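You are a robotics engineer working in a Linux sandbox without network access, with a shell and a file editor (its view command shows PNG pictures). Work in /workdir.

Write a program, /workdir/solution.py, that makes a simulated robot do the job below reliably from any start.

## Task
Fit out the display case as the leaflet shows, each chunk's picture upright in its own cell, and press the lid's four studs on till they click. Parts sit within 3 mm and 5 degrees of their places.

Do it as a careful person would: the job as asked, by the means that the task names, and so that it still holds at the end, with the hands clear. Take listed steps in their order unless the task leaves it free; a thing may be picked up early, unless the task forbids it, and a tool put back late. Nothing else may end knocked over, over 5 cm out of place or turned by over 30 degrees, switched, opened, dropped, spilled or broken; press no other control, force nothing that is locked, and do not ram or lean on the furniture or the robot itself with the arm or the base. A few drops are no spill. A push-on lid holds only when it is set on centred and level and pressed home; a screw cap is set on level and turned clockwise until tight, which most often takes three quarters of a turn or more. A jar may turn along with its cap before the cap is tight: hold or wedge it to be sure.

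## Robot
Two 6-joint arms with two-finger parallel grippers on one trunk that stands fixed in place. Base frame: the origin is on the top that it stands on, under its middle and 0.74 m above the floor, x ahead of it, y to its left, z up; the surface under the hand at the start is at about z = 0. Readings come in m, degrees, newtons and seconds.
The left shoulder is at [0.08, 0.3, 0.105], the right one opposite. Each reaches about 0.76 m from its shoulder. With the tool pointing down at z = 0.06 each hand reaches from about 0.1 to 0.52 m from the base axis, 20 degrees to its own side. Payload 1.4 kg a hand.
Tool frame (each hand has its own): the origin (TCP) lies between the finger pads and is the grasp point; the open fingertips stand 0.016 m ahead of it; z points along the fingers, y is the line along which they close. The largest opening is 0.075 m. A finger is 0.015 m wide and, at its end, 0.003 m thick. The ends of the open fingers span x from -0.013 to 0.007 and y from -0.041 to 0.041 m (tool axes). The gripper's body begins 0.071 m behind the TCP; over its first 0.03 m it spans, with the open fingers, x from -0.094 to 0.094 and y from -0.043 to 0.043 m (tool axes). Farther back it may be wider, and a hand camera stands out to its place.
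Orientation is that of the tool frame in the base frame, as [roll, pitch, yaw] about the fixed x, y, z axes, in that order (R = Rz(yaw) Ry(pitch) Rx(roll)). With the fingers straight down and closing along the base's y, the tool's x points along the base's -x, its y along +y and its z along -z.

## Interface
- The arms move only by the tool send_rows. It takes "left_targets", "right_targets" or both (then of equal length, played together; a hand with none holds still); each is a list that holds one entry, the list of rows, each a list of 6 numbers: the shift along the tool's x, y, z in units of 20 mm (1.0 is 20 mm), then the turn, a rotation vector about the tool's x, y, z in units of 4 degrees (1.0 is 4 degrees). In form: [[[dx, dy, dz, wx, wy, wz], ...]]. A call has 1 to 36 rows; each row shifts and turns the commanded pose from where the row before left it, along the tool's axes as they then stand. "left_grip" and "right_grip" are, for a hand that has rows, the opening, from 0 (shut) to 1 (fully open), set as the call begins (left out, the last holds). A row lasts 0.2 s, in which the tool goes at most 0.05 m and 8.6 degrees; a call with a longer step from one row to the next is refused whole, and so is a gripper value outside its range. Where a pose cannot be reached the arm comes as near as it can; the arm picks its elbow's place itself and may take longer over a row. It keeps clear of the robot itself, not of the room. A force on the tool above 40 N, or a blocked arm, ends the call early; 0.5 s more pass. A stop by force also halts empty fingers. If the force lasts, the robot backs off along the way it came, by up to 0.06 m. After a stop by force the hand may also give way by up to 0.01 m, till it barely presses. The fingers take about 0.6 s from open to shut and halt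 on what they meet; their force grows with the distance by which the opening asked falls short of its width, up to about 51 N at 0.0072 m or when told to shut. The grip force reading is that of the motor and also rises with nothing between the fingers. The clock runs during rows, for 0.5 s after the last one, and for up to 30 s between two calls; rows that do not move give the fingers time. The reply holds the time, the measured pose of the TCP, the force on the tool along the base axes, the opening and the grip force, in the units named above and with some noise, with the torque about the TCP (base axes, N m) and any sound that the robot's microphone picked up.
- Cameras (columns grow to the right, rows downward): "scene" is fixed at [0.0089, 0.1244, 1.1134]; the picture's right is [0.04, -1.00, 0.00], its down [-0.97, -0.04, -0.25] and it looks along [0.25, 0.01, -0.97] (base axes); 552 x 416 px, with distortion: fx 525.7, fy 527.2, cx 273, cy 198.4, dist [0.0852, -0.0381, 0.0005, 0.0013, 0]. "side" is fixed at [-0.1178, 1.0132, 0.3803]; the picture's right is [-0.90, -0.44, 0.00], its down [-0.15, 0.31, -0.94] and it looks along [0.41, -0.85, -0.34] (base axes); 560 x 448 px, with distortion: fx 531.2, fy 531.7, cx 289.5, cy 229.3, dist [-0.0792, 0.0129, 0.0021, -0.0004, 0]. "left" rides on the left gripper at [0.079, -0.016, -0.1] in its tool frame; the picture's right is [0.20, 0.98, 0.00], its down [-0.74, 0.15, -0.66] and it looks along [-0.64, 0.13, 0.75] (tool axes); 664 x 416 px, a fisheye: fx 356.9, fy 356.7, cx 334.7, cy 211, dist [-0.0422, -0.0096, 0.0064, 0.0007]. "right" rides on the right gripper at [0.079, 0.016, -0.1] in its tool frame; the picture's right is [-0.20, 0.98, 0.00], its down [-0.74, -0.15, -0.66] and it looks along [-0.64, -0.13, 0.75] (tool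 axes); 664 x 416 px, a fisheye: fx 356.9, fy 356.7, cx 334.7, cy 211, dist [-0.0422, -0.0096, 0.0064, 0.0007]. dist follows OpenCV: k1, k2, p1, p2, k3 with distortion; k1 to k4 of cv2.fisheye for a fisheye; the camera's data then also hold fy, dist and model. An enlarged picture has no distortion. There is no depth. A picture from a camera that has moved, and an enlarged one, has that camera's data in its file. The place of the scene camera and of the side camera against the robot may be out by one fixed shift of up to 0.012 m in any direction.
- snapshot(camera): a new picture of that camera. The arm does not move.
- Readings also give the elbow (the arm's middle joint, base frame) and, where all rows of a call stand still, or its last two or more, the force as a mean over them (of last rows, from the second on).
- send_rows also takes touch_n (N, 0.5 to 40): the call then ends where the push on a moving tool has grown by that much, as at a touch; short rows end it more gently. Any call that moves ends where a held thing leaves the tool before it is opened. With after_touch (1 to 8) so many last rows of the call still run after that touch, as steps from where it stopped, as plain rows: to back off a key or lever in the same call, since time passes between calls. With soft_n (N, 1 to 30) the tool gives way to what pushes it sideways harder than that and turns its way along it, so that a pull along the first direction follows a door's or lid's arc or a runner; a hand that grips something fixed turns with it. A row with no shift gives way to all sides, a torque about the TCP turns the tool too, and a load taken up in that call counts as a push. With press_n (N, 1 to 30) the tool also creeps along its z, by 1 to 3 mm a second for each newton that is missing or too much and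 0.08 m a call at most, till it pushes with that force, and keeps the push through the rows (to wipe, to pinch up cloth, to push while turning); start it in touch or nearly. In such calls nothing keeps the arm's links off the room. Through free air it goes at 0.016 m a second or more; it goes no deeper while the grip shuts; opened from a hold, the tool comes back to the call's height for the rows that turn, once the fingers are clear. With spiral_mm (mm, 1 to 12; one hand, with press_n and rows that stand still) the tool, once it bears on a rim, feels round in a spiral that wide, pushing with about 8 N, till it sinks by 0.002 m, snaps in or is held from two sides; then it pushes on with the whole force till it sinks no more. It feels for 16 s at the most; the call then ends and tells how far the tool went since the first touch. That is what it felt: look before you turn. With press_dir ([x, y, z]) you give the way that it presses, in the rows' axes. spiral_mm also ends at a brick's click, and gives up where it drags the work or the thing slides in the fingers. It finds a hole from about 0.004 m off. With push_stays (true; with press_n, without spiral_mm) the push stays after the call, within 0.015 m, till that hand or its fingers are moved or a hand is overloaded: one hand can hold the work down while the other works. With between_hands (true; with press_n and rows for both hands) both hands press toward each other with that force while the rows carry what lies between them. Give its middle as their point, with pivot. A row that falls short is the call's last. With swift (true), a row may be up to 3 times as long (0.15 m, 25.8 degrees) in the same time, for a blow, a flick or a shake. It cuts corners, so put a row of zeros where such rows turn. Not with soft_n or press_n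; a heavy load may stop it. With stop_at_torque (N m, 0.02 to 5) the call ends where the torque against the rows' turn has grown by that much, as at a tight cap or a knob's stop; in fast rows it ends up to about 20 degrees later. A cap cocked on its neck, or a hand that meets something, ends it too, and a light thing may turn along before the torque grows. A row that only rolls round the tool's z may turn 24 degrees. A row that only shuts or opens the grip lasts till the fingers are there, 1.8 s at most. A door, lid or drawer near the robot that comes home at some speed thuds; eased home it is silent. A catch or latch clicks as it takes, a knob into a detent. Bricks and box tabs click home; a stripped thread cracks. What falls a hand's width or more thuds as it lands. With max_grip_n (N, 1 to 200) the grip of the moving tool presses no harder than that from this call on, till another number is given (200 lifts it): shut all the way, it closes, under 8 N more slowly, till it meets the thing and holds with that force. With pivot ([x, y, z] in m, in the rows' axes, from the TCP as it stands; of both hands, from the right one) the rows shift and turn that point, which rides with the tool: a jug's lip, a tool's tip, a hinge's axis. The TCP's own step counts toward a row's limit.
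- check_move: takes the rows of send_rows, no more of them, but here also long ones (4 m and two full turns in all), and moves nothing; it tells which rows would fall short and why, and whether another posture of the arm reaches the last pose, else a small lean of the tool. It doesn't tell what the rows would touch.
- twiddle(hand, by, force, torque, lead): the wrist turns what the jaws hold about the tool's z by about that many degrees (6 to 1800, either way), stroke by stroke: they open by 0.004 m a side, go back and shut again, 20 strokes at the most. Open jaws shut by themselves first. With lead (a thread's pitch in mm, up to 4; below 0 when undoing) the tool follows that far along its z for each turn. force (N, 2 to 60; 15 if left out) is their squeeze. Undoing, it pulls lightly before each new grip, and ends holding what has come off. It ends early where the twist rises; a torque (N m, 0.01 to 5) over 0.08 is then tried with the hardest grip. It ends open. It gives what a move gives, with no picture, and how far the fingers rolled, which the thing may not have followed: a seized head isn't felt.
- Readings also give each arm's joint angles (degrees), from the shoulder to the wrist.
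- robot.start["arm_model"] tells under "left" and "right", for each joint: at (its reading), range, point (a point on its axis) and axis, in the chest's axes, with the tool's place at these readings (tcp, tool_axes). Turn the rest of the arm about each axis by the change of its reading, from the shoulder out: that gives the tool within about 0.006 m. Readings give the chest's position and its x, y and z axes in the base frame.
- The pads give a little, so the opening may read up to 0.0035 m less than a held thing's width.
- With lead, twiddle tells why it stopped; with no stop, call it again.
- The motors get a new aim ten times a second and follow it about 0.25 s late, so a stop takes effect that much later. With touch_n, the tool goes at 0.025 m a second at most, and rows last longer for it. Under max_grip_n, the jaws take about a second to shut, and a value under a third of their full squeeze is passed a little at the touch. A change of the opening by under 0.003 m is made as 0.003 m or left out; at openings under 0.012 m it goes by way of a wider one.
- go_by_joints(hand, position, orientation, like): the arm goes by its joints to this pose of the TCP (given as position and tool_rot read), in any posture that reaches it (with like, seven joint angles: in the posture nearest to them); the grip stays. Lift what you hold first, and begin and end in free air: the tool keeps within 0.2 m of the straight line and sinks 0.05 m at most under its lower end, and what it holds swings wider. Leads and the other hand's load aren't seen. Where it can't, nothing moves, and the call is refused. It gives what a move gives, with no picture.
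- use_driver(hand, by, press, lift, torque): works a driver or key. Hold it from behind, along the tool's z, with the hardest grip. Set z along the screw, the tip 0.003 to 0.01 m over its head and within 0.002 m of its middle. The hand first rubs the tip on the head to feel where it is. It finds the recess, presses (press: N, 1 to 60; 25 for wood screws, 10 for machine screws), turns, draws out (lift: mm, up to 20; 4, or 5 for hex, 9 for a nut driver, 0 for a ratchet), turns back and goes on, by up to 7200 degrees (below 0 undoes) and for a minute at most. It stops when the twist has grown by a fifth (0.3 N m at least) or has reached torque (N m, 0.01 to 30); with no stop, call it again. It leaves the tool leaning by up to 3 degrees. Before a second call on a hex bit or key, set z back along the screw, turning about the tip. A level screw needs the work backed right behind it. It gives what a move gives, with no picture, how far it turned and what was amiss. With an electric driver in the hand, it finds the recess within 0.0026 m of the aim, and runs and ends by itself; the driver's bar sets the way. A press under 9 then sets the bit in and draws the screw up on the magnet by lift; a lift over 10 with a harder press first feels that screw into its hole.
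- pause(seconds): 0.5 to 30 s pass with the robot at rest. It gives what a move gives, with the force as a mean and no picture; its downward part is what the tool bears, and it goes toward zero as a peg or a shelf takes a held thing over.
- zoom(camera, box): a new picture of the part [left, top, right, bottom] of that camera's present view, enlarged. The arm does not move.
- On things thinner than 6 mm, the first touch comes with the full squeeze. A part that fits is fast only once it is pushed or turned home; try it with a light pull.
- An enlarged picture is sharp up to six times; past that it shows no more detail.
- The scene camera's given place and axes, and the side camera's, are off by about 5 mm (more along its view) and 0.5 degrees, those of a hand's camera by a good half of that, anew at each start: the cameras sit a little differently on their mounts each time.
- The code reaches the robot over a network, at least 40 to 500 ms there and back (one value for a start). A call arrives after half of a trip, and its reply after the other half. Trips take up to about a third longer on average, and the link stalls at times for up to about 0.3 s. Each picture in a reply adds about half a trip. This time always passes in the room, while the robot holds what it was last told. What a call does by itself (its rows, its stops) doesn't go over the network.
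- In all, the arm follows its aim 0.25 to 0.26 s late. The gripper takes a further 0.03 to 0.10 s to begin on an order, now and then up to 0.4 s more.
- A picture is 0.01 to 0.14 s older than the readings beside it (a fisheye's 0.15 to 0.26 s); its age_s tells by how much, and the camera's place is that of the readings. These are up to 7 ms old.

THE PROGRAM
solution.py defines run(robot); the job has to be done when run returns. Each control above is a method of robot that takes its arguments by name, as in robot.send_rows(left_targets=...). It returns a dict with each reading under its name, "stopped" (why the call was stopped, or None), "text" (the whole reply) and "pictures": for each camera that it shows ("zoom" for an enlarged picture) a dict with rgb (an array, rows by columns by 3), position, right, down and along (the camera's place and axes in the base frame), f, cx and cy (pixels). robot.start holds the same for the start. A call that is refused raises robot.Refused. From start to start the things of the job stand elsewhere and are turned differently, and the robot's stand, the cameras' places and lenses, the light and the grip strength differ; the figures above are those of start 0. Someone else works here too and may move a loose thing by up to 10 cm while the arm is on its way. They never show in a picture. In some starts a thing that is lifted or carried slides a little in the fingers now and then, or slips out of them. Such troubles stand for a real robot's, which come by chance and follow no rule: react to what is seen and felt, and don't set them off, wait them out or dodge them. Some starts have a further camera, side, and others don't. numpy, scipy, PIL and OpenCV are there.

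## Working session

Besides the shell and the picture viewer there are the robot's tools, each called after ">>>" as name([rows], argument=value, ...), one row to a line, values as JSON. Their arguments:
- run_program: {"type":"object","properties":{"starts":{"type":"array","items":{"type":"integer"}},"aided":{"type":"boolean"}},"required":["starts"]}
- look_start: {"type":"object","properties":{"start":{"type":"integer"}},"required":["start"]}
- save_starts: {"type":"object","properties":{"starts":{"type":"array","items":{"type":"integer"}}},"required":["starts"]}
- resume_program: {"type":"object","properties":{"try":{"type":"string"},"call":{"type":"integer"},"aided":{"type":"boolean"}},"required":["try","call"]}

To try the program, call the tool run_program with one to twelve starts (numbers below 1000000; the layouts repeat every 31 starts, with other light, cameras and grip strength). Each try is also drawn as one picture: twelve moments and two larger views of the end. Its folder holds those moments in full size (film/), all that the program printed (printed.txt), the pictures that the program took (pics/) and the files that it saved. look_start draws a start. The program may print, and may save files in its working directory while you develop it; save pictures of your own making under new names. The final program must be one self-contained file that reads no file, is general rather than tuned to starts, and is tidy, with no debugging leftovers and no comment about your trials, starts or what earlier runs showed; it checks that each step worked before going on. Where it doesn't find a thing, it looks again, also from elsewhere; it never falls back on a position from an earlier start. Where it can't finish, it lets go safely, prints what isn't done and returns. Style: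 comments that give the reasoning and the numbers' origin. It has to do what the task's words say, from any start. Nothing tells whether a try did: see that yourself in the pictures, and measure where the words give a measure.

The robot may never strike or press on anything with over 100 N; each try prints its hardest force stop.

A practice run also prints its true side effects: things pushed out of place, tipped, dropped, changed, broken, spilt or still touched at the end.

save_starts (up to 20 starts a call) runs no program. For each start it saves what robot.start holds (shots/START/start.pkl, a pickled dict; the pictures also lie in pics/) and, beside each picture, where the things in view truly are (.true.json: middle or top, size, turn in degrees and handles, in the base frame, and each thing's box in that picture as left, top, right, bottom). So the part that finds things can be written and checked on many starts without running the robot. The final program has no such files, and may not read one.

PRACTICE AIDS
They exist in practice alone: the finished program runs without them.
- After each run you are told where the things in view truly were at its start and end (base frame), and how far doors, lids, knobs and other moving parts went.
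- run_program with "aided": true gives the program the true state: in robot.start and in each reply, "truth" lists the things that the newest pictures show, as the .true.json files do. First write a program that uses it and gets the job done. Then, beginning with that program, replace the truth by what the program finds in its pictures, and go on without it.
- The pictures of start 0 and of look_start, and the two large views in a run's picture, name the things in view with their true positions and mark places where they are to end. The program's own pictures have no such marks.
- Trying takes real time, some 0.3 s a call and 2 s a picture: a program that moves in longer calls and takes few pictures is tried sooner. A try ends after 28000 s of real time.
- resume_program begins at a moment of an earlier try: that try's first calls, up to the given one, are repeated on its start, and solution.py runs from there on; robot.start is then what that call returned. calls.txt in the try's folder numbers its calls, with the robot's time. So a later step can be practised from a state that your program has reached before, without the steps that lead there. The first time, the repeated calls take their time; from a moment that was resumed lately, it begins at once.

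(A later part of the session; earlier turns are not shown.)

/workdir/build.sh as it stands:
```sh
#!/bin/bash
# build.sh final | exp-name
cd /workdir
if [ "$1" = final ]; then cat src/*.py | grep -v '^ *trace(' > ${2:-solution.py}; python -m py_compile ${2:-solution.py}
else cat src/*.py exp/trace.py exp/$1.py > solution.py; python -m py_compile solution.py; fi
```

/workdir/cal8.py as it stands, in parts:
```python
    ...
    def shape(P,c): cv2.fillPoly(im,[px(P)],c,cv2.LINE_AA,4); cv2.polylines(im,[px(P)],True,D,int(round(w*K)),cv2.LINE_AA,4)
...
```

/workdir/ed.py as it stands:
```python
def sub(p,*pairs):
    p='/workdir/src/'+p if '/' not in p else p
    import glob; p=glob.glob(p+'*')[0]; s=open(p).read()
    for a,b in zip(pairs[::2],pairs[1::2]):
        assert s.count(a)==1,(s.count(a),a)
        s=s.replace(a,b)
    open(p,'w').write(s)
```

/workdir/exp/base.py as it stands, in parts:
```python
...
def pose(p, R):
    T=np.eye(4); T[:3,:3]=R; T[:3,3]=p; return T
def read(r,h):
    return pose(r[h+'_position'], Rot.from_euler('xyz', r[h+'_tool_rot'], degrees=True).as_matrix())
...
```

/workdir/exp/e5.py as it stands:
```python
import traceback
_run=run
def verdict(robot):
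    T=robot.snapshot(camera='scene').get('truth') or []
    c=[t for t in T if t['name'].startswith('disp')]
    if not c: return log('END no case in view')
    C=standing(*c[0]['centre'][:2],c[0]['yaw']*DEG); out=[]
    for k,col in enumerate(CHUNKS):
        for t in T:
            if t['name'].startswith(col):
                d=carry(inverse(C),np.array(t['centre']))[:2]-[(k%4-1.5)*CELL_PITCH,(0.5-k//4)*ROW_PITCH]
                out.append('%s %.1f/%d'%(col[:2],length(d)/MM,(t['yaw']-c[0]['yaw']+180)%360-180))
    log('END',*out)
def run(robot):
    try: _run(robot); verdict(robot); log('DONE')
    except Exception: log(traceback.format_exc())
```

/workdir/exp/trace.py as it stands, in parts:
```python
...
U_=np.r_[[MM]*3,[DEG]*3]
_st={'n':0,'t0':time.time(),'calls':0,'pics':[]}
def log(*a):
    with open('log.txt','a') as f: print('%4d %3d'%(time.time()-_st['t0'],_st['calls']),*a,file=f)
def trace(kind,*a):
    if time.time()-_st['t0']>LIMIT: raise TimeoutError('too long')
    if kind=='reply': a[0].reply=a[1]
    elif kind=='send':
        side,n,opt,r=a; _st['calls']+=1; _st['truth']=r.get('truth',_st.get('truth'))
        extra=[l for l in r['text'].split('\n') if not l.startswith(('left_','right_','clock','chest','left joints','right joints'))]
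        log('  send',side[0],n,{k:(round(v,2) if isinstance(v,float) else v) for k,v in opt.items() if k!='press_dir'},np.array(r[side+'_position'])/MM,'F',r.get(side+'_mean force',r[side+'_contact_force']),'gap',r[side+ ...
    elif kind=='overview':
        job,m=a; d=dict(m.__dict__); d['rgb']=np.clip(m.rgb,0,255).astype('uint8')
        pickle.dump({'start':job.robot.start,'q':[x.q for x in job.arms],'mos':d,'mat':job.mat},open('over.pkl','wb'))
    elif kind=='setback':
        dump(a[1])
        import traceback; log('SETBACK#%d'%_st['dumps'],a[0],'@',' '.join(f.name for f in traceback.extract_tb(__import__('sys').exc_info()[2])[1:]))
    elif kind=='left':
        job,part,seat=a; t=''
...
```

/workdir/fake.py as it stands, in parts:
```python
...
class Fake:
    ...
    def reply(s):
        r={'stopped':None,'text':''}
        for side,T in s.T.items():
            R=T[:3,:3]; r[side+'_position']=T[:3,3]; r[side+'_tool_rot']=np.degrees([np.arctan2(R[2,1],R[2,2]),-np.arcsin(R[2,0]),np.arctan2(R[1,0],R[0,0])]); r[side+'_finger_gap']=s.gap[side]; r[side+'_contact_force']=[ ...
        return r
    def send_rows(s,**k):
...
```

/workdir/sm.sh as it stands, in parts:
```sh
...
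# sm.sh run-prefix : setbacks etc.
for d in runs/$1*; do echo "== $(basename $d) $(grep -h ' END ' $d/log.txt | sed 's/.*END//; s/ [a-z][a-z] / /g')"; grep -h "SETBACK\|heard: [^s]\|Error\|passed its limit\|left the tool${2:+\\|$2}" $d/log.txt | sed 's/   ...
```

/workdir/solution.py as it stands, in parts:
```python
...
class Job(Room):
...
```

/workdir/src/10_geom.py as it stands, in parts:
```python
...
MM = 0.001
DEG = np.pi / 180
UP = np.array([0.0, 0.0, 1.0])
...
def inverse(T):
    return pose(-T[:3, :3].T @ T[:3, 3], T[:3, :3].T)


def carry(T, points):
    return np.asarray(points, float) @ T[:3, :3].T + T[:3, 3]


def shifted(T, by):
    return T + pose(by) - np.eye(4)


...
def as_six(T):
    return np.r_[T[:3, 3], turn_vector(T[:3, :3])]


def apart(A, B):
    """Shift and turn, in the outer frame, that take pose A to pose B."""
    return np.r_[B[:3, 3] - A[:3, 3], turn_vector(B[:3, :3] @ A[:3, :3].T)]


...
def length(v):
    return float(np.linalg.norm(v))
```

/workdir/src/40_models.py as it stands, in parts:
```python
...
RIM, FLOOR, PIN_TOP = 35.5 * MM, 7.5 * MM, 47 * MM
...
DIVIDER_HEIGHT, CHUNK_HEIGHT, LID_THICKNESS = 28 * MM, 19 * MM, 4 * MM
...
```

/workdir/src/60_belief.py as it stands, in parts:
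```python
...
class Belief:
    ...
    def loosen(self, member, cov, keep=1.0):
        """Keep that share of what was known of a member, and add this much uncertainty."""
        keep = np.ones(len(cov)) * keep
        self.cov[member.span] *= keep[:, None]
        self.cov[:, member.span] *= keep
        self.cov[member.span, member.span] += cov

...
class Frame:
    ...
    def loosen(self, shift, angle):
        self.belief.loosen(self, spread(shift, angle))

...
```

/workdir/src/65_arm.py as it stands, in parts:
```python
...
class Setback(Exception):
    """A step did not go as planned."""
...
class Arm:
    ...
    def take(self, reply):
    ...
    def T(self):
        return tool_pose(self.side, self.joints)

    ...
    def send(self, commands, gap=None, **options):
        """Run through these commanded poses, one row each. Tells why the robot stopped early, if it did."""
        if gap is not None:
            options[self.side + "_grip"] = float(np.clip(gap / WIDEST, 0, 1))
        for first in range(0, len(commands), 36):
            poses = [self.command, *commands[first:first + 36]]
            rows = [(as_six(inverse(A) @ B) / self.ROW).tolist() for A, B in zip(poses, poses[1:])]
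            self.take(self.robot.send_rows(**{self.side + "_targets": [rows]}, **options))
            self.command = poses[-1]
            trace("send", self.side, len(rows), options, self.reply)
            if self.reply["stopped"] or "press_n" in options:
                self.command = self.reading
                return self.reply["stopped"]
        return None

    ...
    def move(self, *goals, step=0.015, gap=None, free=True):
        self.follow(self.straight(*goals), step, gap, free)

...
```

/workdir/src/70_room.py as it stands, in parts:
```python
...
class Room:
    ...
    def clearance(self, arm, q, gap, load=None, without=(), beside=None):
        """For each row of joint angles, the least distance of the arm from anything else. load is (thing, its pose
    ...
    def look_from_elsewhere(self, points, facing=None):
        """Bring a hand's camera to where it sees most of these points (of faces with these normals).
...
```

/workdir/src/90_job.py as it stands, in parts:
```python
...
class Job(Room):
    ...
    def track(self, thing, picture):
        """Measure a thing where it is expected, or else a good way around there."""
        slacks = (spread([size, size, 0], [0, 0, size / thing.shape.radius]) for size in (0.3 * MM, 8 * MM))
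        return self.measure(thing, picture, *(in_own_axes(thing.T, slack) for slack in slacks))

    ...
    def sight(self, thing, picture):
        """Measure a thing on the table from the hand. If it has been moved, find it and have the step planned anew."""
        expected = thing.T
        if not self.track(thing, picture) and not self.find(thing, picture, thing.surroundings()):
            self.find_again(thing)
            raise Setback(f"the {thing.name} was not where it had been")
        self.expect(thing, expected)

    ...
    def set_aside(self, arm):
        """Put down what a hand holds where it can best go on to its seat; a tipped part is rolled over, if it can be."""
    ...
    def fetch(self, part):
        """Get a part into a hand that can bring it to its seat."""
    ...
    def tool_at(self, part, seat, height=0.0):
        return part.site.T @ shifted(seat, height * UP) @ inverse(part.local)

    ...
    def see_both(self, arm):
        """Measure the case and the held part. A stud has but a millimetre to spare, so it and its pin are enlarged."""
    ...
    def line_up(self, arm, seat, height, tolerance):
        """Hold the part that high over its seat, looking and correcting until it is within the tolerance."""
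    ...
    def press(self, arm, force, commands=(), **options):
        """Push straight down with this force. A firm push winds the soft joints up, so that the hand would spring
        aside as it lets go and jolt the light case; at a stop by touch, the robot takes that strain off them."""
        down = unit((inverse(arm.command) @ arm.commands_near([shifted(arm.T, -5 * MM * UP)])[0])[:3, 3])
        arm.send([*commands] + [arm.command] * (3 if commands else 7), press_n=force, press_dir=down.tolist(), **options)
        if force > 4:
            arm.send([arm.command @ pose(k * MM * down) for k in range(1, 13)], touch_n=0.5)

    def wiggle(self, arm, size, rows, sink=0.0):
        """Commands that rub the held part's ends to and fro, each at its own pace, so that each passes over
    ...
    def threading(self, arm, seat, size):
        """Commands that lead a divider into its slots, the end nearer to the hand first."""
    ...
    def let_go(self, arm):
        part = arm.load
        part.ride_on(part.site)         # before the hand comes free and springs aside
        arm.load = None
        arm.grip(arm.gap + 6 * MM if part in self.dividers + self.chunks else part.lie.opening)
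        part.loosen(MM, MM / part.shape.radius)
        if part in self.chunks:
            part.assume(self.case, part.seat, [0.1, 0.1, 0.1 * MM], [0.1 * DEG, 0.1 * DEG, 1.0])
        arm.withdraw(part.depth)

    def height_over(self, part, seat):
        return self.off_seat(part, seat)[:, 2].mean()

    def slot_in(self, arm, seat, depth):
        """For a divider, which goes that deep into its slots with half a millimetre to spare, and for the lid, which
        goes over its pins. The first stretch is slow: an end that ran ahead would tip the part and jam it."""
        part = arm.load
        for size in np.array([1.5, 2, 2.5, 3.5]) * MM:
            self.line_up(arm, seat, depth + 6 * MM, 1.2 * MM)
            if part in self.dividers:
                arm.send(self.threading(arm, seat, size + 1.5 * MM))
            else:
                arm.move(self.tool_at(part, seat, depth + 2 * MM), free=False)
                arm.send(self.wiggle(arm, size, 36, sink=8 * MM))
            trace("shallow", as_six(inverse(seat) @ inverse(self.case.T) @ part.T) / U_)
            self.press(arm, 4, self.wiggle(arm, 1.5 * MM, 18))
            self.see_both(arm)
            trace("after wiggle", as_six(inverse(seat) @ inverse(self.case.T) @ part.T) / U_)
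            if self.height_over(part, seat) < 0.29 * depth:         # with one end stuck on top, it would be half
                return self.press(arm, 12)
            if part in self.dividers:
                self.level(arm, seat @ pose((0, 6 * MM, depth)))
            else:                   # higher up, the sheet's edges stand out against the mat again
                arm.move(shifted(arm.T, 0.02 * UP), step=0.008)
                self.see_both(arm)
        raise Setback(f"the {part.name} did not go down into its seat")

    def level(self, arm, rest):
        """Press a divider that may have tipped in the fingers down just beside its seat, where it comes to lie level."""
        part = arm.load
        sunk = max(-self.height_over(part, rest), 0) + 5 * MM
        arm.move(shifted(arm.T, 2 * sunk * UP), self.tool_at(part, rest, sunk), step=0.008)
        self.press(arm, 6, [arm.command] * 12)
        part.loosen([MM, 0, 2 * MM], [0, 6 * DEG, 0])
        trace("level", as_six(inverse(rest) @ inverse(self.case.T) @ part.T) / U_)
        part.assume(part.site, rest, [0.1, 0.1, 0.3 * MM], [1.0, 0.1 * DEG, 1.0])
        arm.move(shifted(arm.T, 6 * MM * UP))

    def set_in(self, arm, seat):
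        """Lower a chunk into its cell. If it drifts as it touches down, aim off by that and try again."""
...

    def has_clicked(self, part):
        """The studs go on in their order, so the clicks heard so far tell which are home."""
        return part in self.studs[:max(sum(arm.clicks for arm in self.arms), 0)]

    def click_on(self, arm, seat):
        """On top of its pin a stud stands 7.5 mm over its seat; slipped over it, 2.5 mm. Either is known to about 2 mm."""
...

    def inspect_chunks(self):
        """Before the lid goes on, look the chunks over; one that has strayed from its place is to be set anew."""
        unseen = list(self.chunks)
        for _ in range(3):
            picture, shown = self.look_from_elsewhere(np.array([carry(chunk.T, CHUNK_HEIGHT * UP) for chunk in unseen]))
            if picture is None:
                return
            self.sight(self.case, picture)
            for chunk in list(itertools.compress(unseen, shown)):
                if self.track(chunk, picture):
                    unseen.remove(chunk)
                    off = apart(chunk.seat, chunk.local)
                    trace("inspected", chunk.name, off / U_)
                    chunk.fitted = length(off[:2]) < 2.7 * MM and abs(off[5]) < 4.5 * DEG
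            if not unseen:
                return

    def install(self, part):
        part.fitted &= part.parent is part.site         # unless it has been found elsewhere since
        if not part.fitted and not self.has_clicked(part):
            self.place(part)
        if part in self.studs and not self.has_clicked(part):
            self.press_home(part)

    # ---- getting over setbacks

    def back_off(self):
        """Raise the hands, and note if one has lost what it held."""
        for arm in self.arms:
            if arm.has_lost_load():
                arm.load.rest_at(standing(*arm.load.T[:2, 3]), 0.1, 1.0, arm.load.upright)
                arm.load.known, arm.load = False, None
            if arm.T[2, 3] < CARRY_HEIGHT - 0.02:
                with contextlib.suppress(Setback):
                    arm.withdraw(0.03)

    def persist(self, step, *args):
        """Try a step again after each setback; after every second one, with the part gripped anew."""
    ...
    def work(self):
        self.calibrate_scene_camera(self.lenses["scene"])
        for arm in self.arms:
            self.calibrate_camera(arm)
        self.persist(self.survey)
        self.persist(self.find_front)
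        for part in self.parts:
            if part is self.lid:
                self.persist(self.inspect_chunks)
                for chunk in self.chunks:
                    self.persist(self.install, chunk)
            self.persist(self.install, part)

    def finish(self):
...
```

```bash
cd /workdir && for d in runs/052_* runs/043_*; do echo $(basename $d) $(grep -c inspected $d/log.txt) $(grep inspected $d/log.txt | sed 's/.*\[//; s/\]//' | awk '{printf "%.1f/%.0f ", sqrt($1*$1+$2*$2), $6}') "|" $(grep -h ' END ' $d/log.txt | sed 's/.*END//; s/ [a-z][a-z] / /g'); done; sed -n 150,235p src/40_models.py
```

```text
052_start103 8 0.2/0 0.3/-0 0.6/-0 0.5/-0 0.7/0 0.8/-0 2.0/-0 0.5/0 | 1.0/0 0.9/-1 0.8/0 0.4/0 1.1/-1 0.2/0 1.2/0 1.9/-1
052_start104 8 0.5/-0 1.1/0 1.6/-1 1.1/0 0.4/0 0.9/0 0.9/-0 1.2/-0 | 0.6/-1 0.4/-1 1.8/0 1.2/-1 1.4/0 0.6/0 0.4/0 2.0/-1
052_start107 8 0.7/-0 1.0/-0 0.4/-0 0.7/0 0.7/0 0.2/0 0.7/0 0.6/0 | 1.5/-1 1.8/-1 0.3/-1 0.6/0 1.6/-1 2.3/0 0.5/0 0.7/0
052_start108 0 | 489.3/-178 595.2/-18 264.4/-35 91.8/-123 590.0/-140 223.0/30 182.0/-72 198.5/-148
052_start109 8 0.6/0 0.2/1 0.7/1 1.1/0 1.6/-0 0.1/0 0.5/-1 1.9/-0 | 1.7/-1 0.7/0 1.7/0 0.6/0 1.9/-1 0.6/0 0.6/-1 1.5/-1
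052_start110 8 0.8/0 1.4/-0 0.4/0 0.7/-0 1.3/-0 1.0/0 0.8/0 1.6/-0 | 1.3/0 1.7/0 0.6/1 1.5/0 1.3/0 2.2/0 1.6/1 2.3/0
052_start111 8 0.4/0 1.1/-0 0.7/-1 1.2/0 0.5/0 1.0/0 0.6/-0 0.8/0 | 0.9/0 2.2/0 0.8/-1 0.9/1 1.6/0 1.6/1 1.5/0 0.6/0
052_start112 8 0.4/0 1.6/-1 0.0/-0 1.6/-0 1.0/0 0.6/0 0.3/-1 0.2/0 | 1.5/-1 1.7/-1 0.3/-1 1.8/0 1.0/0 1.2/0 0.9/0 0.5/0
052_start113 8 0.5/0 0.4/-0 0.2/0 0.9/0 0.4/0 1.6/0 1.7/1 0.6/-1 | 1.6/0 1.0/0 0.6/0 0.3/0 0.9/0 0.6/0 1.0/-1 1.4/0
052_start93 8 0.6/-0 1.4/0 1.0/0 1.4/-0 0.8/1 0.7/0 1.3/0 0.8/0 | 0.4/0 0.8/1 1.4/1 0.5/1 1.7/1 0.2/1 1.0/1 1.1/0
052_start97 8 1.6/0 0.9/0 0.9/-0 1.2/0 1.4/0 0.7/-1 0.7/0 0.3/1 | 4.8/0 2.6/0 0.6/1 0.5/0 3.8/-1 1.7/-1 0.7/-2 1.7/0
052_start99 8 1.5/1 0.5/0 0.6/-0 0.8/0 0.4/-0 1.0/0 0.3/-0 0.9/0 | 1.0/0 1.3/0 0.5/0 1.5/0 2.0/0 1.1/-1 1.0/0 1.0/0
043_start100 8 0.8/-0 1.7/0 0.4/-0 0.7/1 0.7/-0 1.2/0 1.4/0 0.8/0 | 0.4/-1 1.5/0 0.6/0 0.9/0 1.2/0 0.5/-1 1.4/0 2.0/0
043_start101 8 1.6/0 1.3/0 1.6/-0 0.5/-0 0.6/-0 1.0/0 1.6/-1 1.0/0 | 1.0/0 1.0/0 0.0/0 2.2/0 0.0/0 0.0/0 1.0/1 1.0/0
043_start102 8 0.6/-0 1.6/-0 0.9/-0 1.4/-0 0.9/-0 0.5/-0 0.9/0 1.1/0 | 0.4/-1 1.2/0 1.5/1 1.3/1 2.8/0 0.7/0 0.3/1 1.2/1
043_start103 8 0.3/0 0.9/-0 0.7/-0 1.7/-0 1.2/-0 0.7/-0 1.4/1 1.1/0 | 1.5/0 1.4/0 1.0/0 0.8/1 1.5/0 0.5/0 1.5/1 0.8/1
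043_start104 8 0.8/0 1.1/0 0.6/-1 0.3/0 0.5/0 0.3/0 0.4/-0 1.1/0 | 9.9/0 8.2/-1 6.5/1 5.1/3 9.4/0 9.6/1 7.8/-2 7.1/3
043_start105 8 0.8/0 1.2/-0 0.4/-0 1.9/0 0.2/0 0.6/0 0.7/1 0.6/0 | 0.8/0 0.5/0 1.4/0 0.9/0 1.5/0 0.6/0 0.5/0 0.8/0
043_start106 8 0.9/0 0.7/0 0.2/0 0.4/0 0.8/-0 1.8/-0 1.4/0 0.9/1 | 1.9/-1 0.2/0 1.6/0 0.6/0 0.6/-1 1.1/-1 2.3/-1 2.6/0
043_start88 8 0.5/-0 0.2/-0 1.1/0 0.6/-0 1.2/-1 0.6/-0 1.8/-0 1.6/0 | 0.6/-1 1.5/0 0.7/0 0.9/0 0.5/-1 1.5/-1 0.6/0 2.6/0
043_start93 8 0.7/-0 1.3/0 0.8/-0 0.3/-0 0.4/0 0.9/0 0.5/1 2.2/0 | 0.2/-1 1.2/0 0.7/0 1.2/0 1.1/0 0.4/-1 0.6/0 2.2/0
043_start97 8 1.7/0 0.3/-0 0.9/-0 1.2/0 0.5/0 1.2/-1 0.7/-0 1.3/0 | 2.0/0 0.0/0 2.0/1 1.4/0 1.0/0 1.4/1 1.0/-1 1.0/0
043_start98 8 0.0/-1 1.0/-0 0.2/-0 0.6/-0 1.0/-0 1.7/0 0.7/-0 0.9/-0 | 0.4/-1 1.1/0 0.2/0 0.6/0 0.5/-1 1.4/0 2.4/0 1.2/0
043_start99 8 0.9/-0 0.1/0 1.1/-0 1.0/-0 2.2/-1 0.2/0 0.2/0 1.0/1 | 4.7/1 2.4/1 2.0/0 3.2/0 4.5/2 2.5/0 1.8/1 0.7/1
    "green": ((42, 103, 42), ring(50, [9.7, 9.4, 8.8, 7.7, 6.4, 5, 6.4, 7.7, 8.8, 9.4])),
    "black": ((52, 43, 42), [(3.9, 11), (-6.5, 0.4), (-0.6, 0.2), (-3.5, -7.5), (6.8, 3.8), (1.1, 4)]),
    "orange": ((190, 90, 22), mirrored([(0, 11.4), (8, 2.4), (3.2, 2.6), (3.5, -7.3)])),
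    "purple": ((100, 45, 118), ring(10, [9.7, 4.4])),
}


class Chunk(Shape):
    """A lump of stone. Its outline is irregular, so it is known by the picture on its flat top."""

    HALF, FINE = 15, 10         # the drawing reaches 15 mm each way, with 10 pixels to the millimetre
    smear = 0.5

    def __init__(self, colour):
        super().__init__([(np.vstack([circle(MM, z, 12) * [18, 16, 1] for z in (0, CHUNK_HEIGHT)]), HIDING)],
                         berth=3 * MM)
        self.colour, (paint, symbol) = colour, CHUNKS[colour]
        white, dark, n = (210, 185, 165), (42, 34, 30), 2 * self.HALF * self.FINE
        image = np.full((n, n, 3), paint, np.uint8)

        def draw(points, fill, pen):
            corners = [np.int32((np.array(points) * self.FINE + n / 2 - 0.5) * 16)]
            cv2.fillPoly(image, corners, fill, cv2.LINE_AA, 4)
            if pen:
                cv2.polylines(image, corners, True, dark, pen, cv2.LINE_AA, 4)

        draw(symbol, white, 8)
        if colour in ("yellow", "green"):
            draw(ring(24, 3.2), CHUNKS["orange" if colour == "yellow" else "yellow"][0], 8)
        if colour == "pink":
            for end in ring(8, 8.6)[[0, 3, 4, 5]]:
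                draw([end, (0, SYMBOL_Y)], dark, 11)
        self.dark_bar = colour in ("yellow", "pink", "orange")
        draw(rectangle(7, 0.7, 0)[:, :2] + [0, BAR_Y], dark if self.dark_bar else white, 0)
        self.image = image.astype(np.float32)

    def drawing(self, xy, blur):
        """The picture's log colours at points of the top, as a camera sees them that blurs by so much."""
        image = np.log(cv2.GaussianBlur(self.image, (0, 0), blur / MM * self.FINE) + 10)
        at = ((xy[..., :2] / MM + self.HALF) * self.FINE - 0.5).astype(np.float32)
        return cv2.remap(image, at.reshape(len(at), -1, 2), None, cv2.INTER_LINEAR,
                         borderMode=cv2.BORDER_REPLICATE).reshape(xy.shape[:-1] + (3,))

    def blur_in(self, picture, T):
        return 0.35 * MM + 0.9 * length(T[:3, 3]) / picture.focal[0]

    def search(self, picture, T, reach, turns):
        """The pose in the plane of T, within reach of it and at one of these turns, that matches best."""
        pitch, half = 0.7 * MM, 17
        view = level_grid(half + int(reach / pitch) + 1, pitch, CHUNK_HEIGHT)
        seen = unshaded(np.log(picture.sample(picture.project(carry(T, view))) + 10))
        drawn = self.drawing(level_grid(half, pitch, 0) @ about(2, turns)[:, None], self.blur_in(picture, T))
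        scores = np.array([cv2.matchTemplate(seen, unshaded(one), cv2.TM_CCOEFF_NORMED) for one in drawn])
        k, row, column = np.unravel_index(scores.argmax(), scores.shape)
        return self.turned_to_bar(picture, T @ standing(*view[row + half, column + half, :2], turns[k])), scores.max()

    def turned_to_bar(self, picture, T):
        """Most symbols look alike at several turns, so the bar has the last word: a line that stands out to both sides."""
        turns, middle = np.arange(-180, 180, 3) * DEG, np.array([0, SYMBOL_Y * MM, CHUNK_HEIGHT])
        across = np.array([[(x, y, 0) for x in np.arange(-5.5, 6)] for y in BAR_Y - SYMBOL_Y + np.arange(-4, 5) * 0.7]) * MM
        light = np.log(picture.sample(picture.project(carry(T, across @ about(2, -turns)[:, None] + middle))) + 10).mean(3)
        light *= 1 if self.dark_bar else -1
        contrast = np.median(np.minimum(light[:, :3], light[:, 6:]) - light[:, 3:6], 2).max(1)
        best = turns[contrast.argmax()]
        if abs(best) < 12 * DEG or contrast.max() < 0.2:        # chips and shadows give up to 0.16
            return T
        return T @ pose(middle, about(2, best)) @ pose(-middle)

    def fit(self, picture, guess, cov, others):
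        """Gauss-Newton on the colours of the top, allowing for the light's colour and for soft shadows."""
        prior = np.linalg.inv(cov)
        X = level_grid(26, 0.5 * MM, CHUNK_HEIGHT).reshape(-1, 3)
        X = X[np.hypot(X[:, 0], X[:, 1]) < 13.5 * MM]
        sd = np.sqrt(np.diag(cov))
        steps = min(int(3 * sd[5] / (6 * DEG)) + 1, 30)
        T, _ = self.search(picture, guess, min(3 * length(sd[:3]), 0.05), np.arange(-steps, steps + 1) * 6 * DEG)
        if abs(yaw_of(inverse(guess) @ T)) > (steps + 1) * 6 * DEG:
            return Fit(guess, cov)
        there = carry(T, X)
        shows = picture.inside(picture.project(there))
        shows &= cast(others(T), unit(there))[0] > np.linalg.norm(there, axis=1)
        pixels = len(np.unique(picture.project(there[shows]).round(), axis=0))
        if shows.mean() < 0.45 or pixels < 150:     # with less, too many things look alike
            return Fit(guess, cov)
        X = X[shows]
        drawn = self.drawing(X, self.blur_in(picture, T))
```

```bash
cd /workdir && export OMP_NUM_THREADS=1 PYTHONPATH=.:$PYTHONPATH; python - <<'E'
from ed import sub
s=open('src/90_job.py').read()
a=s.index('    def slot_in('); b=s.index('    def level(')
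s=s[:a]+'''    def slot_in(self, arm, seat):
        """A divider goes into its slots with half a millimetre to spare."""
        divider = arm.load
        for size in np.array([3, 3.5, 4, 5]) * MM:
            self.line_up(arm, seat, DIVIDER_HEIGHT + 6 * MM, 1.2 * MM)
            arm.send(self.threading(arm, seat, size))
            trace("shallow", as_six(inverse(seat) @ inverse(self.case.T) @ divider.T) / U_)
            self.press(arm, 4, self.wiggle(arm, 1.5 * MM, 18))
            self.see_both(arm)
            trace("after wiggle", as_six(inverse(seat) @ inverse(self.case.T) @ divider.T) / U_)
            if self.height_over(divider, seat) < 8 * MM:        # with one end stuck on the rim, it would be 14 mm
                return self.press(arm, 12)
            self.level(arm, seat @ pose((0, 6 * MM, DIVIDER_HEIGHT)))
        raise Setback(f"the {divider.name} did not go down into its slots")

'''+s[b:]
a=s.index('    def has_clicked(')
s=s[:a]+'''    def lay_on(self, arm, seat):
        """Rub the lid about on the pins till its holes find them, and no longer: over them, it would shake the case."""
        for size in np.array([1.5, 2, 2.5, 3.5]) * MM:
            self.line_up(arm, seat, PIN_TOP - RIM + 6 * MM, 1.2 * MM)
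            arm.move(self.tool_at(self.lid, seat, PIN_TOP - RIM + 2 * MM), free=False)
            arm.send(self.wiggle(arm, size, 36, sink=8 * MM))
            trace("shallow", as_six(inverse(seat) @ inverse(self.case.T) @ self.lid.T) / U_)
            self.press(arm, 4)
            trace("pressed", as_six(inverse(seat) @ inverse(self.case.T) @ self.lid.T) / U_)
            if self.height_over(self.lid, seat) > 3.3 * MM:     # with one end stuck on top of its pins, it would be 6 mm
                self.press(arm, 4, self.wiggle(arm, 1.5 * MM, 18))
            self.see_both(arm)
            trace("after wiggle", as_six(inverse(seat) @ inverse(self.case.T) @ self.lid.T) / U_)
            if self.height_over(self.lid, seat) < 3.3 * MM:
                return
            arm.move(shifted(arm.T, 0.02 * UP), step=0.008)     # higher up, the sheet's edges stand out against the mat again
            self.see_both(arm)
        raise Setback("the lid did not go down over its pins")

'''+s[a:]
a=s.index('    def inspect_chunks('); b=s.index('    def install(')
s=s[:a]+'''    def inspect_chunks(self):
        """Look the chunks over; one that has strayed from its place no longer counts as fitted. The limits are the task's
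        3 mm and 5 degrees less my error of measuring and, while the lid is off, less a little for what is yet to come."""
        unseen, limit = list(self.chunks), (2.7 if self.lid.fitted else 2.4) * MM
        for _ in range(3):
            picture, shown = self.look_from_elsewhere(np.array([carry(chunk.T, CHUNK_HEIGHT * UP) for chunk in unseen]))
            if picture is None:
                return
            self.sight(self.case, picture)
            for chunk in list(itertools.compress(unseen, shown)):
                chunk.loosen([2 * MM, 2 * MM, 0], [0, 0, 2 * DEG])
                if self.track(chunk, picture):
                    unseen.remove(chunk)
                    off = apart(chunk.seat, chunk.local)
                    trace("inspected", chunk.name, off / U_)
                    chunk.fitted = length(off[:2]) < limit and abs(off[5]) < 4.5 * DEG
                elif not self.lid.fitted:       # through the lid, glare may hide it
                    chunk.fitted = False
            if not unseen:
                return

    def lift_lid(self):
        self.set_aside(self.fetch(self.lid))

    def close_case(self):
        """The chunks stand loose, and a jolt as the lid goes on may shift them. So they are looked over before and after."""
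        for _ in range(4):
            self.persist(self.inspect_chunks)
            for part in self.chunks + [self.lid]:
                self.persist(self.install, part)
            self.persist(self.inspect_chunks)
            if all(chunk.fitted for chunk in self.chunks):
                return
            self.persist(self.lift_lid)
        raise Setback("the chunks did not stay in their places under the lid")

'''+s[b:]
open('src/90_job.py','w').write(s)
sub('90','''        if part in self.chunks:
            self.set_in(arm, seat)
        elif part in self.studs:
            self.click_on(arm, seat)
        else:
            self.slot_in(arm, seat, PIN_TOP - RIM if part is self.lid else DIVIDER_HEIGHT)
''','''        if part in self.dividers:
            self.slot_in(arm, seat)
        elif part in self.chunks:
            self.set_in(arm, seat)
        elif part is self.lid:
            self.lay_on(arm, seat)
        else:
            self.click_on(arm, seat)
''','''        for part in self.parts:
            if part is self.lid:
                self.persist(self.inspect_chunks)
                for chunk in self.chunks:
                    self.persist(self.install, chunk)
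            self.persist(self.install, part)
''','''        for part in self.dividers + self.chunks:
            self.persist(self.install, part)
        self.close_case()
        for stud in self.studs:
            self.persist(self.install, stud)
        self.persist(self.inspect_chunks)
''')
E
cat src/60_belief.py | sed -n 45,89p
```

```text
        self.cov = (self.cov + self.cov.T) / 2
        for member in self.members:
            member.correct(change[member.span])


class Frame:
    """A roughly known pose that rides on a parent: the room, a hand or another thing."""

    def __init__(self, belief, parent, local, cov):
        self.belief, self.parent, self.local = belief, parent, local
        belief.admit(self, cov)

    @property
    def T(self):
        return self.locate()[0]

    def locate(self):
        T, J = self.parent.locate()
        J = adjoint(inverse(self.local)) @ J
        J[:, self.span] += np.eye(6)
        return T @ self.local, J

    def correct(self, change):
        self.local = self.local @ nudge(change)

    def loosen(self, shift, angle):
        self.belief.loosen(self, spread(shift, angle))

    def assume(self, frame, T, shift, angle):
        """Take it as known, to within so much, that it lies at pose T in another frame."""
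        (believed, J), information = self.belief.between(frame, self), np.linalg.inv(spread(shift, angle))
        self.belief.learn(J, Fit(T, None, information, information @ as_six(inverse(believed) @ T)), 0)

    def reset(self, parent, local, cov):
        self.parent, self.local = parent, local
        self.belief.loosen(self, cov, keep=0.0)

    def ride_on(self, parent):
        self.local, J = self.belief.between(parent, self)
        self.parent = parent
        change = np.eye(len(self.belief.cov))
        change[self.span] = J
        self.belief.cov = change @ self.belief.cov @ change.T
```

```bash
cd /workdir && export OMP_NUM_THREADS=1 PYTHONPATH=.:$PYTHONPATH; python - <<'E'
from ed import sub
sub('90','''    def lift_lid(self):
        self.set_aside(self.fetch(self.lid))
''','''    def lift_lid(self):
        if self.case.shape.clearance(self.case.T, self.lid.T[None, :3, 3])[0] < 0.05:
            self.set_aside(self.fetch(self.lid))
''','''        for _ in range(4):
            self.persist(self.inspect_chunks)
            for part''','''        for attempt in range(4):
            if attempt:
                self.persist(self.lift_lid)
            self.persist(self.inspect_chunks)
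            for part''','''                return
            self.persist(self.lift_lid)
        raise Setback("the chunks did not stay in their places under the lid")
''','''                return
''')
sub('exp/trace',"    if kind=='reply': a[0].reply=a[1]\n","""    if kind=='reply':
        a[0].reply=a[1]; P=_st.setdefault('P',{}); N={t['name'][:3]:np.r_[np.array(t['centre'])/MM,t['yaw']] for t in a[1].get('truth') or [] if 'chunk' in t['name'] or 'case' in t['name']}
        D={k:(v-P[k]).round().astype(int).tolist() for k,v in N.items() if k in P and np.abs(v-P[k]).max()>0.5}; P.update(N)
        if len(D)>2 and max(np.abs(v).max() for v in D.values())>1: log('JOLT',str(D).replace("'","").replace(', ',','))
""")
sub('65','''            self.take(self.robot.send_rows(**{self.side + "_targets": [rows]}, **options))
            self.command = poses[-1]
            trace("send", self.side, len(rows), options, self.reply)
            if self.reply["stopped"] or "press_n" in options:
                self.command = self.reading
                return self.reply["stopped"]''','''            reply = self.robot.send_rows(**{self.side + "_targets": [rows]}, **options)
            self.take(reply)
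            self.command = poses[-1]
            trace("send", self.side, len(rows), options, reply)
            if reply["stopped"] or "press_n" in options:
                self.command = self.reading
                return reply["stopped"]''')
E
grep -n "def case_shape" -A22 src/40_models.py
cat > exp/e15.py <<'E'
# lid cycles
exec(open('/dev/null').read())
import traceback
VAR=['B']
def lay_on(self, arm, seat):
    for size in np.array([1.5, 2, 2.5, 3.5]) * MM:
        self.line_up(arm, seat, PIN_TOP - RIM + 6 * MM, 1.2 * MM)
        arm.move(self.tool_at(self.lid, seat, PIN_TOP - RIM + 2 * MM), free=False)
        if VAR[0]!='C' or size>1.6*MM: arm.send(self.wiggle(arm, size, 36, sink=8 * MM))
        trace("shallow", as_six(inverse(seat) @ inverse(self.case.T) @ self.lid.T) / U_)
        if VAR[0]!='A': self.press(arm, 4)
        trace("pressed", as_six(inverse(seat) @ inverse(self.case.T) @ self.lid.T) / U_)
        if self.height_over(self.lid, seat) > 3.3 * MM or VAR[0]=='A':
            self.press(arm, 4, self.wiggle(arm, 1.5 * MM, 18))
        self.see_both(arm)
        trace("after wiggle", as_six(inverse(seat) @ inverse(self.case.T) @ self.lid.T) / U_)
        if self.height_over(self.lid, seat) < 3.3 * MM:
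            return
        arm.move(shifted(arm.T, 0.02 * UP), step=0.008)
        self.see_both(arm)
    raise Setback("the lid did not go down over its pins")
Job.lay_on=lay_on
_close=Job.close_case
def close_case(self):
    for v in 'BCBCAB':
        VAR[0]=v; log('VARIANT',v)
        self.persist(self.lift_lid); _close(self)
        if time.time()-_st['t0']>2700: break
Job.close_case=close_case
LIMIT=4500
E
cat exp/e5.py >> exp/e15.py; sed -i '/dev.null/d' exp/e15.py; ./build.sh e15; cat fake.py | head -40
```

```text
33:def case_shape(dividers):
34-    ends = (-133, *SLOT_SIDES, 133)
35-    pieces = [(box(x, (59 * s, 64 * s), (0, 35.5)), WALNUT) for x in zip(ends[::2], ends[1::2]) for s in (-1, 1)]
36-    pieces += [(box((-146, 146), (64 * s, 72 * s), (0, 35.5)), WALNUT) for s in (-1, 1)]
37-    pieces += [(box((133 * s, 146 * s), (-72, 72), (0, 35.5)), WALNUT) for s in (-1, 1)]
38-    pieces += [(box((-133, 133), (-64, 64), (0, 7.5)), FELT)]
39-    pieces += [(box((-1.1, 1.1), (-1.1, 1.1), (0, 11)) + pin, HIDING) for pin in PINS]
40-    outlines = [(0.146, 0.072, RIM), (0.146, 0.072, 0), (0.1331, 0.0591, RIM), (0.1331, 0.0591, FLOOR)]
41-    edges = [loop(rectangle(*sizes)) for sizes in outlines]
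42-    # A hand that holds the long divider sees neither end of the case, so the slots must tell where along it it is.
43-    for x, s in itertools.product(SLOT_SIDES, (-1, 1)):
44-        edges += [line(*box((x,), (59 * s, 64 * s), (35.5,)), 1.5 * MM), line(*box((x,), (59 * s,), (15, 35.5)), 5 * MM)]
45-    shape = with_dividers(pieces, edges, dividers)
46-    shape.materials[:8][shape.faces[:8, :, 0] != 0] = SLOT
47-    return shape
48-
49-
50-def divider_shape(*ends):
51-    """A slat whose top edge runs between these pairs of ends (mm), with notches from one pair to the next."""
52-    foot = rectangle(ends[-1] * MM, 3 * MM, 0)
53-    tops = [(rectangle((b - a) / 2, 3, 0) + [(a + b) / 2, 0, 0]) * MM + DIVIDER_HEIGHT * UP for a, b in zip(ends[::2], ends[1::2])]
54-    edges = [line(corner, corner + DIVIDER_HEIGHT * UP, 2 * MM) for corner in foot]
55-    edges += [line(corners[k - 1], corners[k], 3 * MM if k % 2 else 1.2 * MM) for corners in [foot] + tops for k in range(4)]
# offline dry run: perfect robot, perception stubbed
from f2 import *
class Fake:
    def __init__(s,job):
        s.job=job; s.T={a.side:tool_pose(a.side,a.q) for a in job.arms}; s.gap={a.side:.075 for a in job.arms}; s.rows=0; s.calls=0
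    def reply(s):
        r={'stopped':None,'text':''}
        for side,T in s.T.items():
            R=T[:3,:3]; r[side+'_position']=T[:3,3]; r[side+'_tool_rot']=np.degrees([np.arctan2(R[2,1],R[2,2]),-np.arcsin(R[2,0]),np.arctan2(R[1,0],R[0,0])]); r[side+'_finger_gap']=s.gap[side]; r[side+'_contact_force']=[0,0,0]
        return r
    def send_rows(s,**k):
        for side in s.T:
            if side+'_targets' in k:
                for row in k[side+'_targets'][0]:
                    v=np.array(row)*Arm.ROW; assert length(v[:3])<.05 and length(v[3:])<8.6*DEG,v
                    s.T[side]=s.T[side]@nudge(v); s.rows+=1
                if side+'_grip' in k:
                    g=k[side+'_grip']*.075
                    if g==0:
                        p=min(s.job.parts,key=lambda p:length(p.T[:3,3]-s.T[side][:3,3])+(not p.known)); g=np.mean(p.width)
                    s.gap[side]=g
        s.calls+=1
        return s.reply()
def fakejob(job):
    fk=Fake(job); job.robot=fk
    for a in job.arms: a.robot=fk; a.take(fk.reply()); a.command=a.reading
    job.picture=lambda *a,**k:None; job.close_up=job.picture; job.measure=lambda *a,**k:True
    return fk
if __name__=='__main__':
  for s in map(int,sys.argv[1:]):
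    job,miss=mkjob(s); fk=fakejob(job); print('start',s,miss)
    dev.trace=lambda k,*a: print('  ',*a) if k=='plan' else None
    for part in job.parts:
        if part in job.dividers: part.known=True; job.restock_rack()
        if not part.known: continue
        t0=time.time()
        try:
            arm=job.fetch(part); seat=job.bring(arm); arm.move(job.tool_at(part,seat)); job.let_go(arm,seat)
        except Setback as e:
            print('  SETBACK',e); part.reset(job.case,part.seat,np.eye(6)*1e-8)
```

```bash
cd /workdir && export OMP_NUM_THREADS=1 PYTHONPATH=.:$PYTHONPATH; python - <<'E'
from ed import sub
sub('90','''        if self.case.shape.clearance(self.case.T, self.lid.T[None, :3, 3])[0] < 0.05:
            self.set_aside(self.fetch(self.lid))
''','''        self.set_aside(self.fetch(self.lid))
''')
E
./build.sh e15
```

```text
(no output)
```

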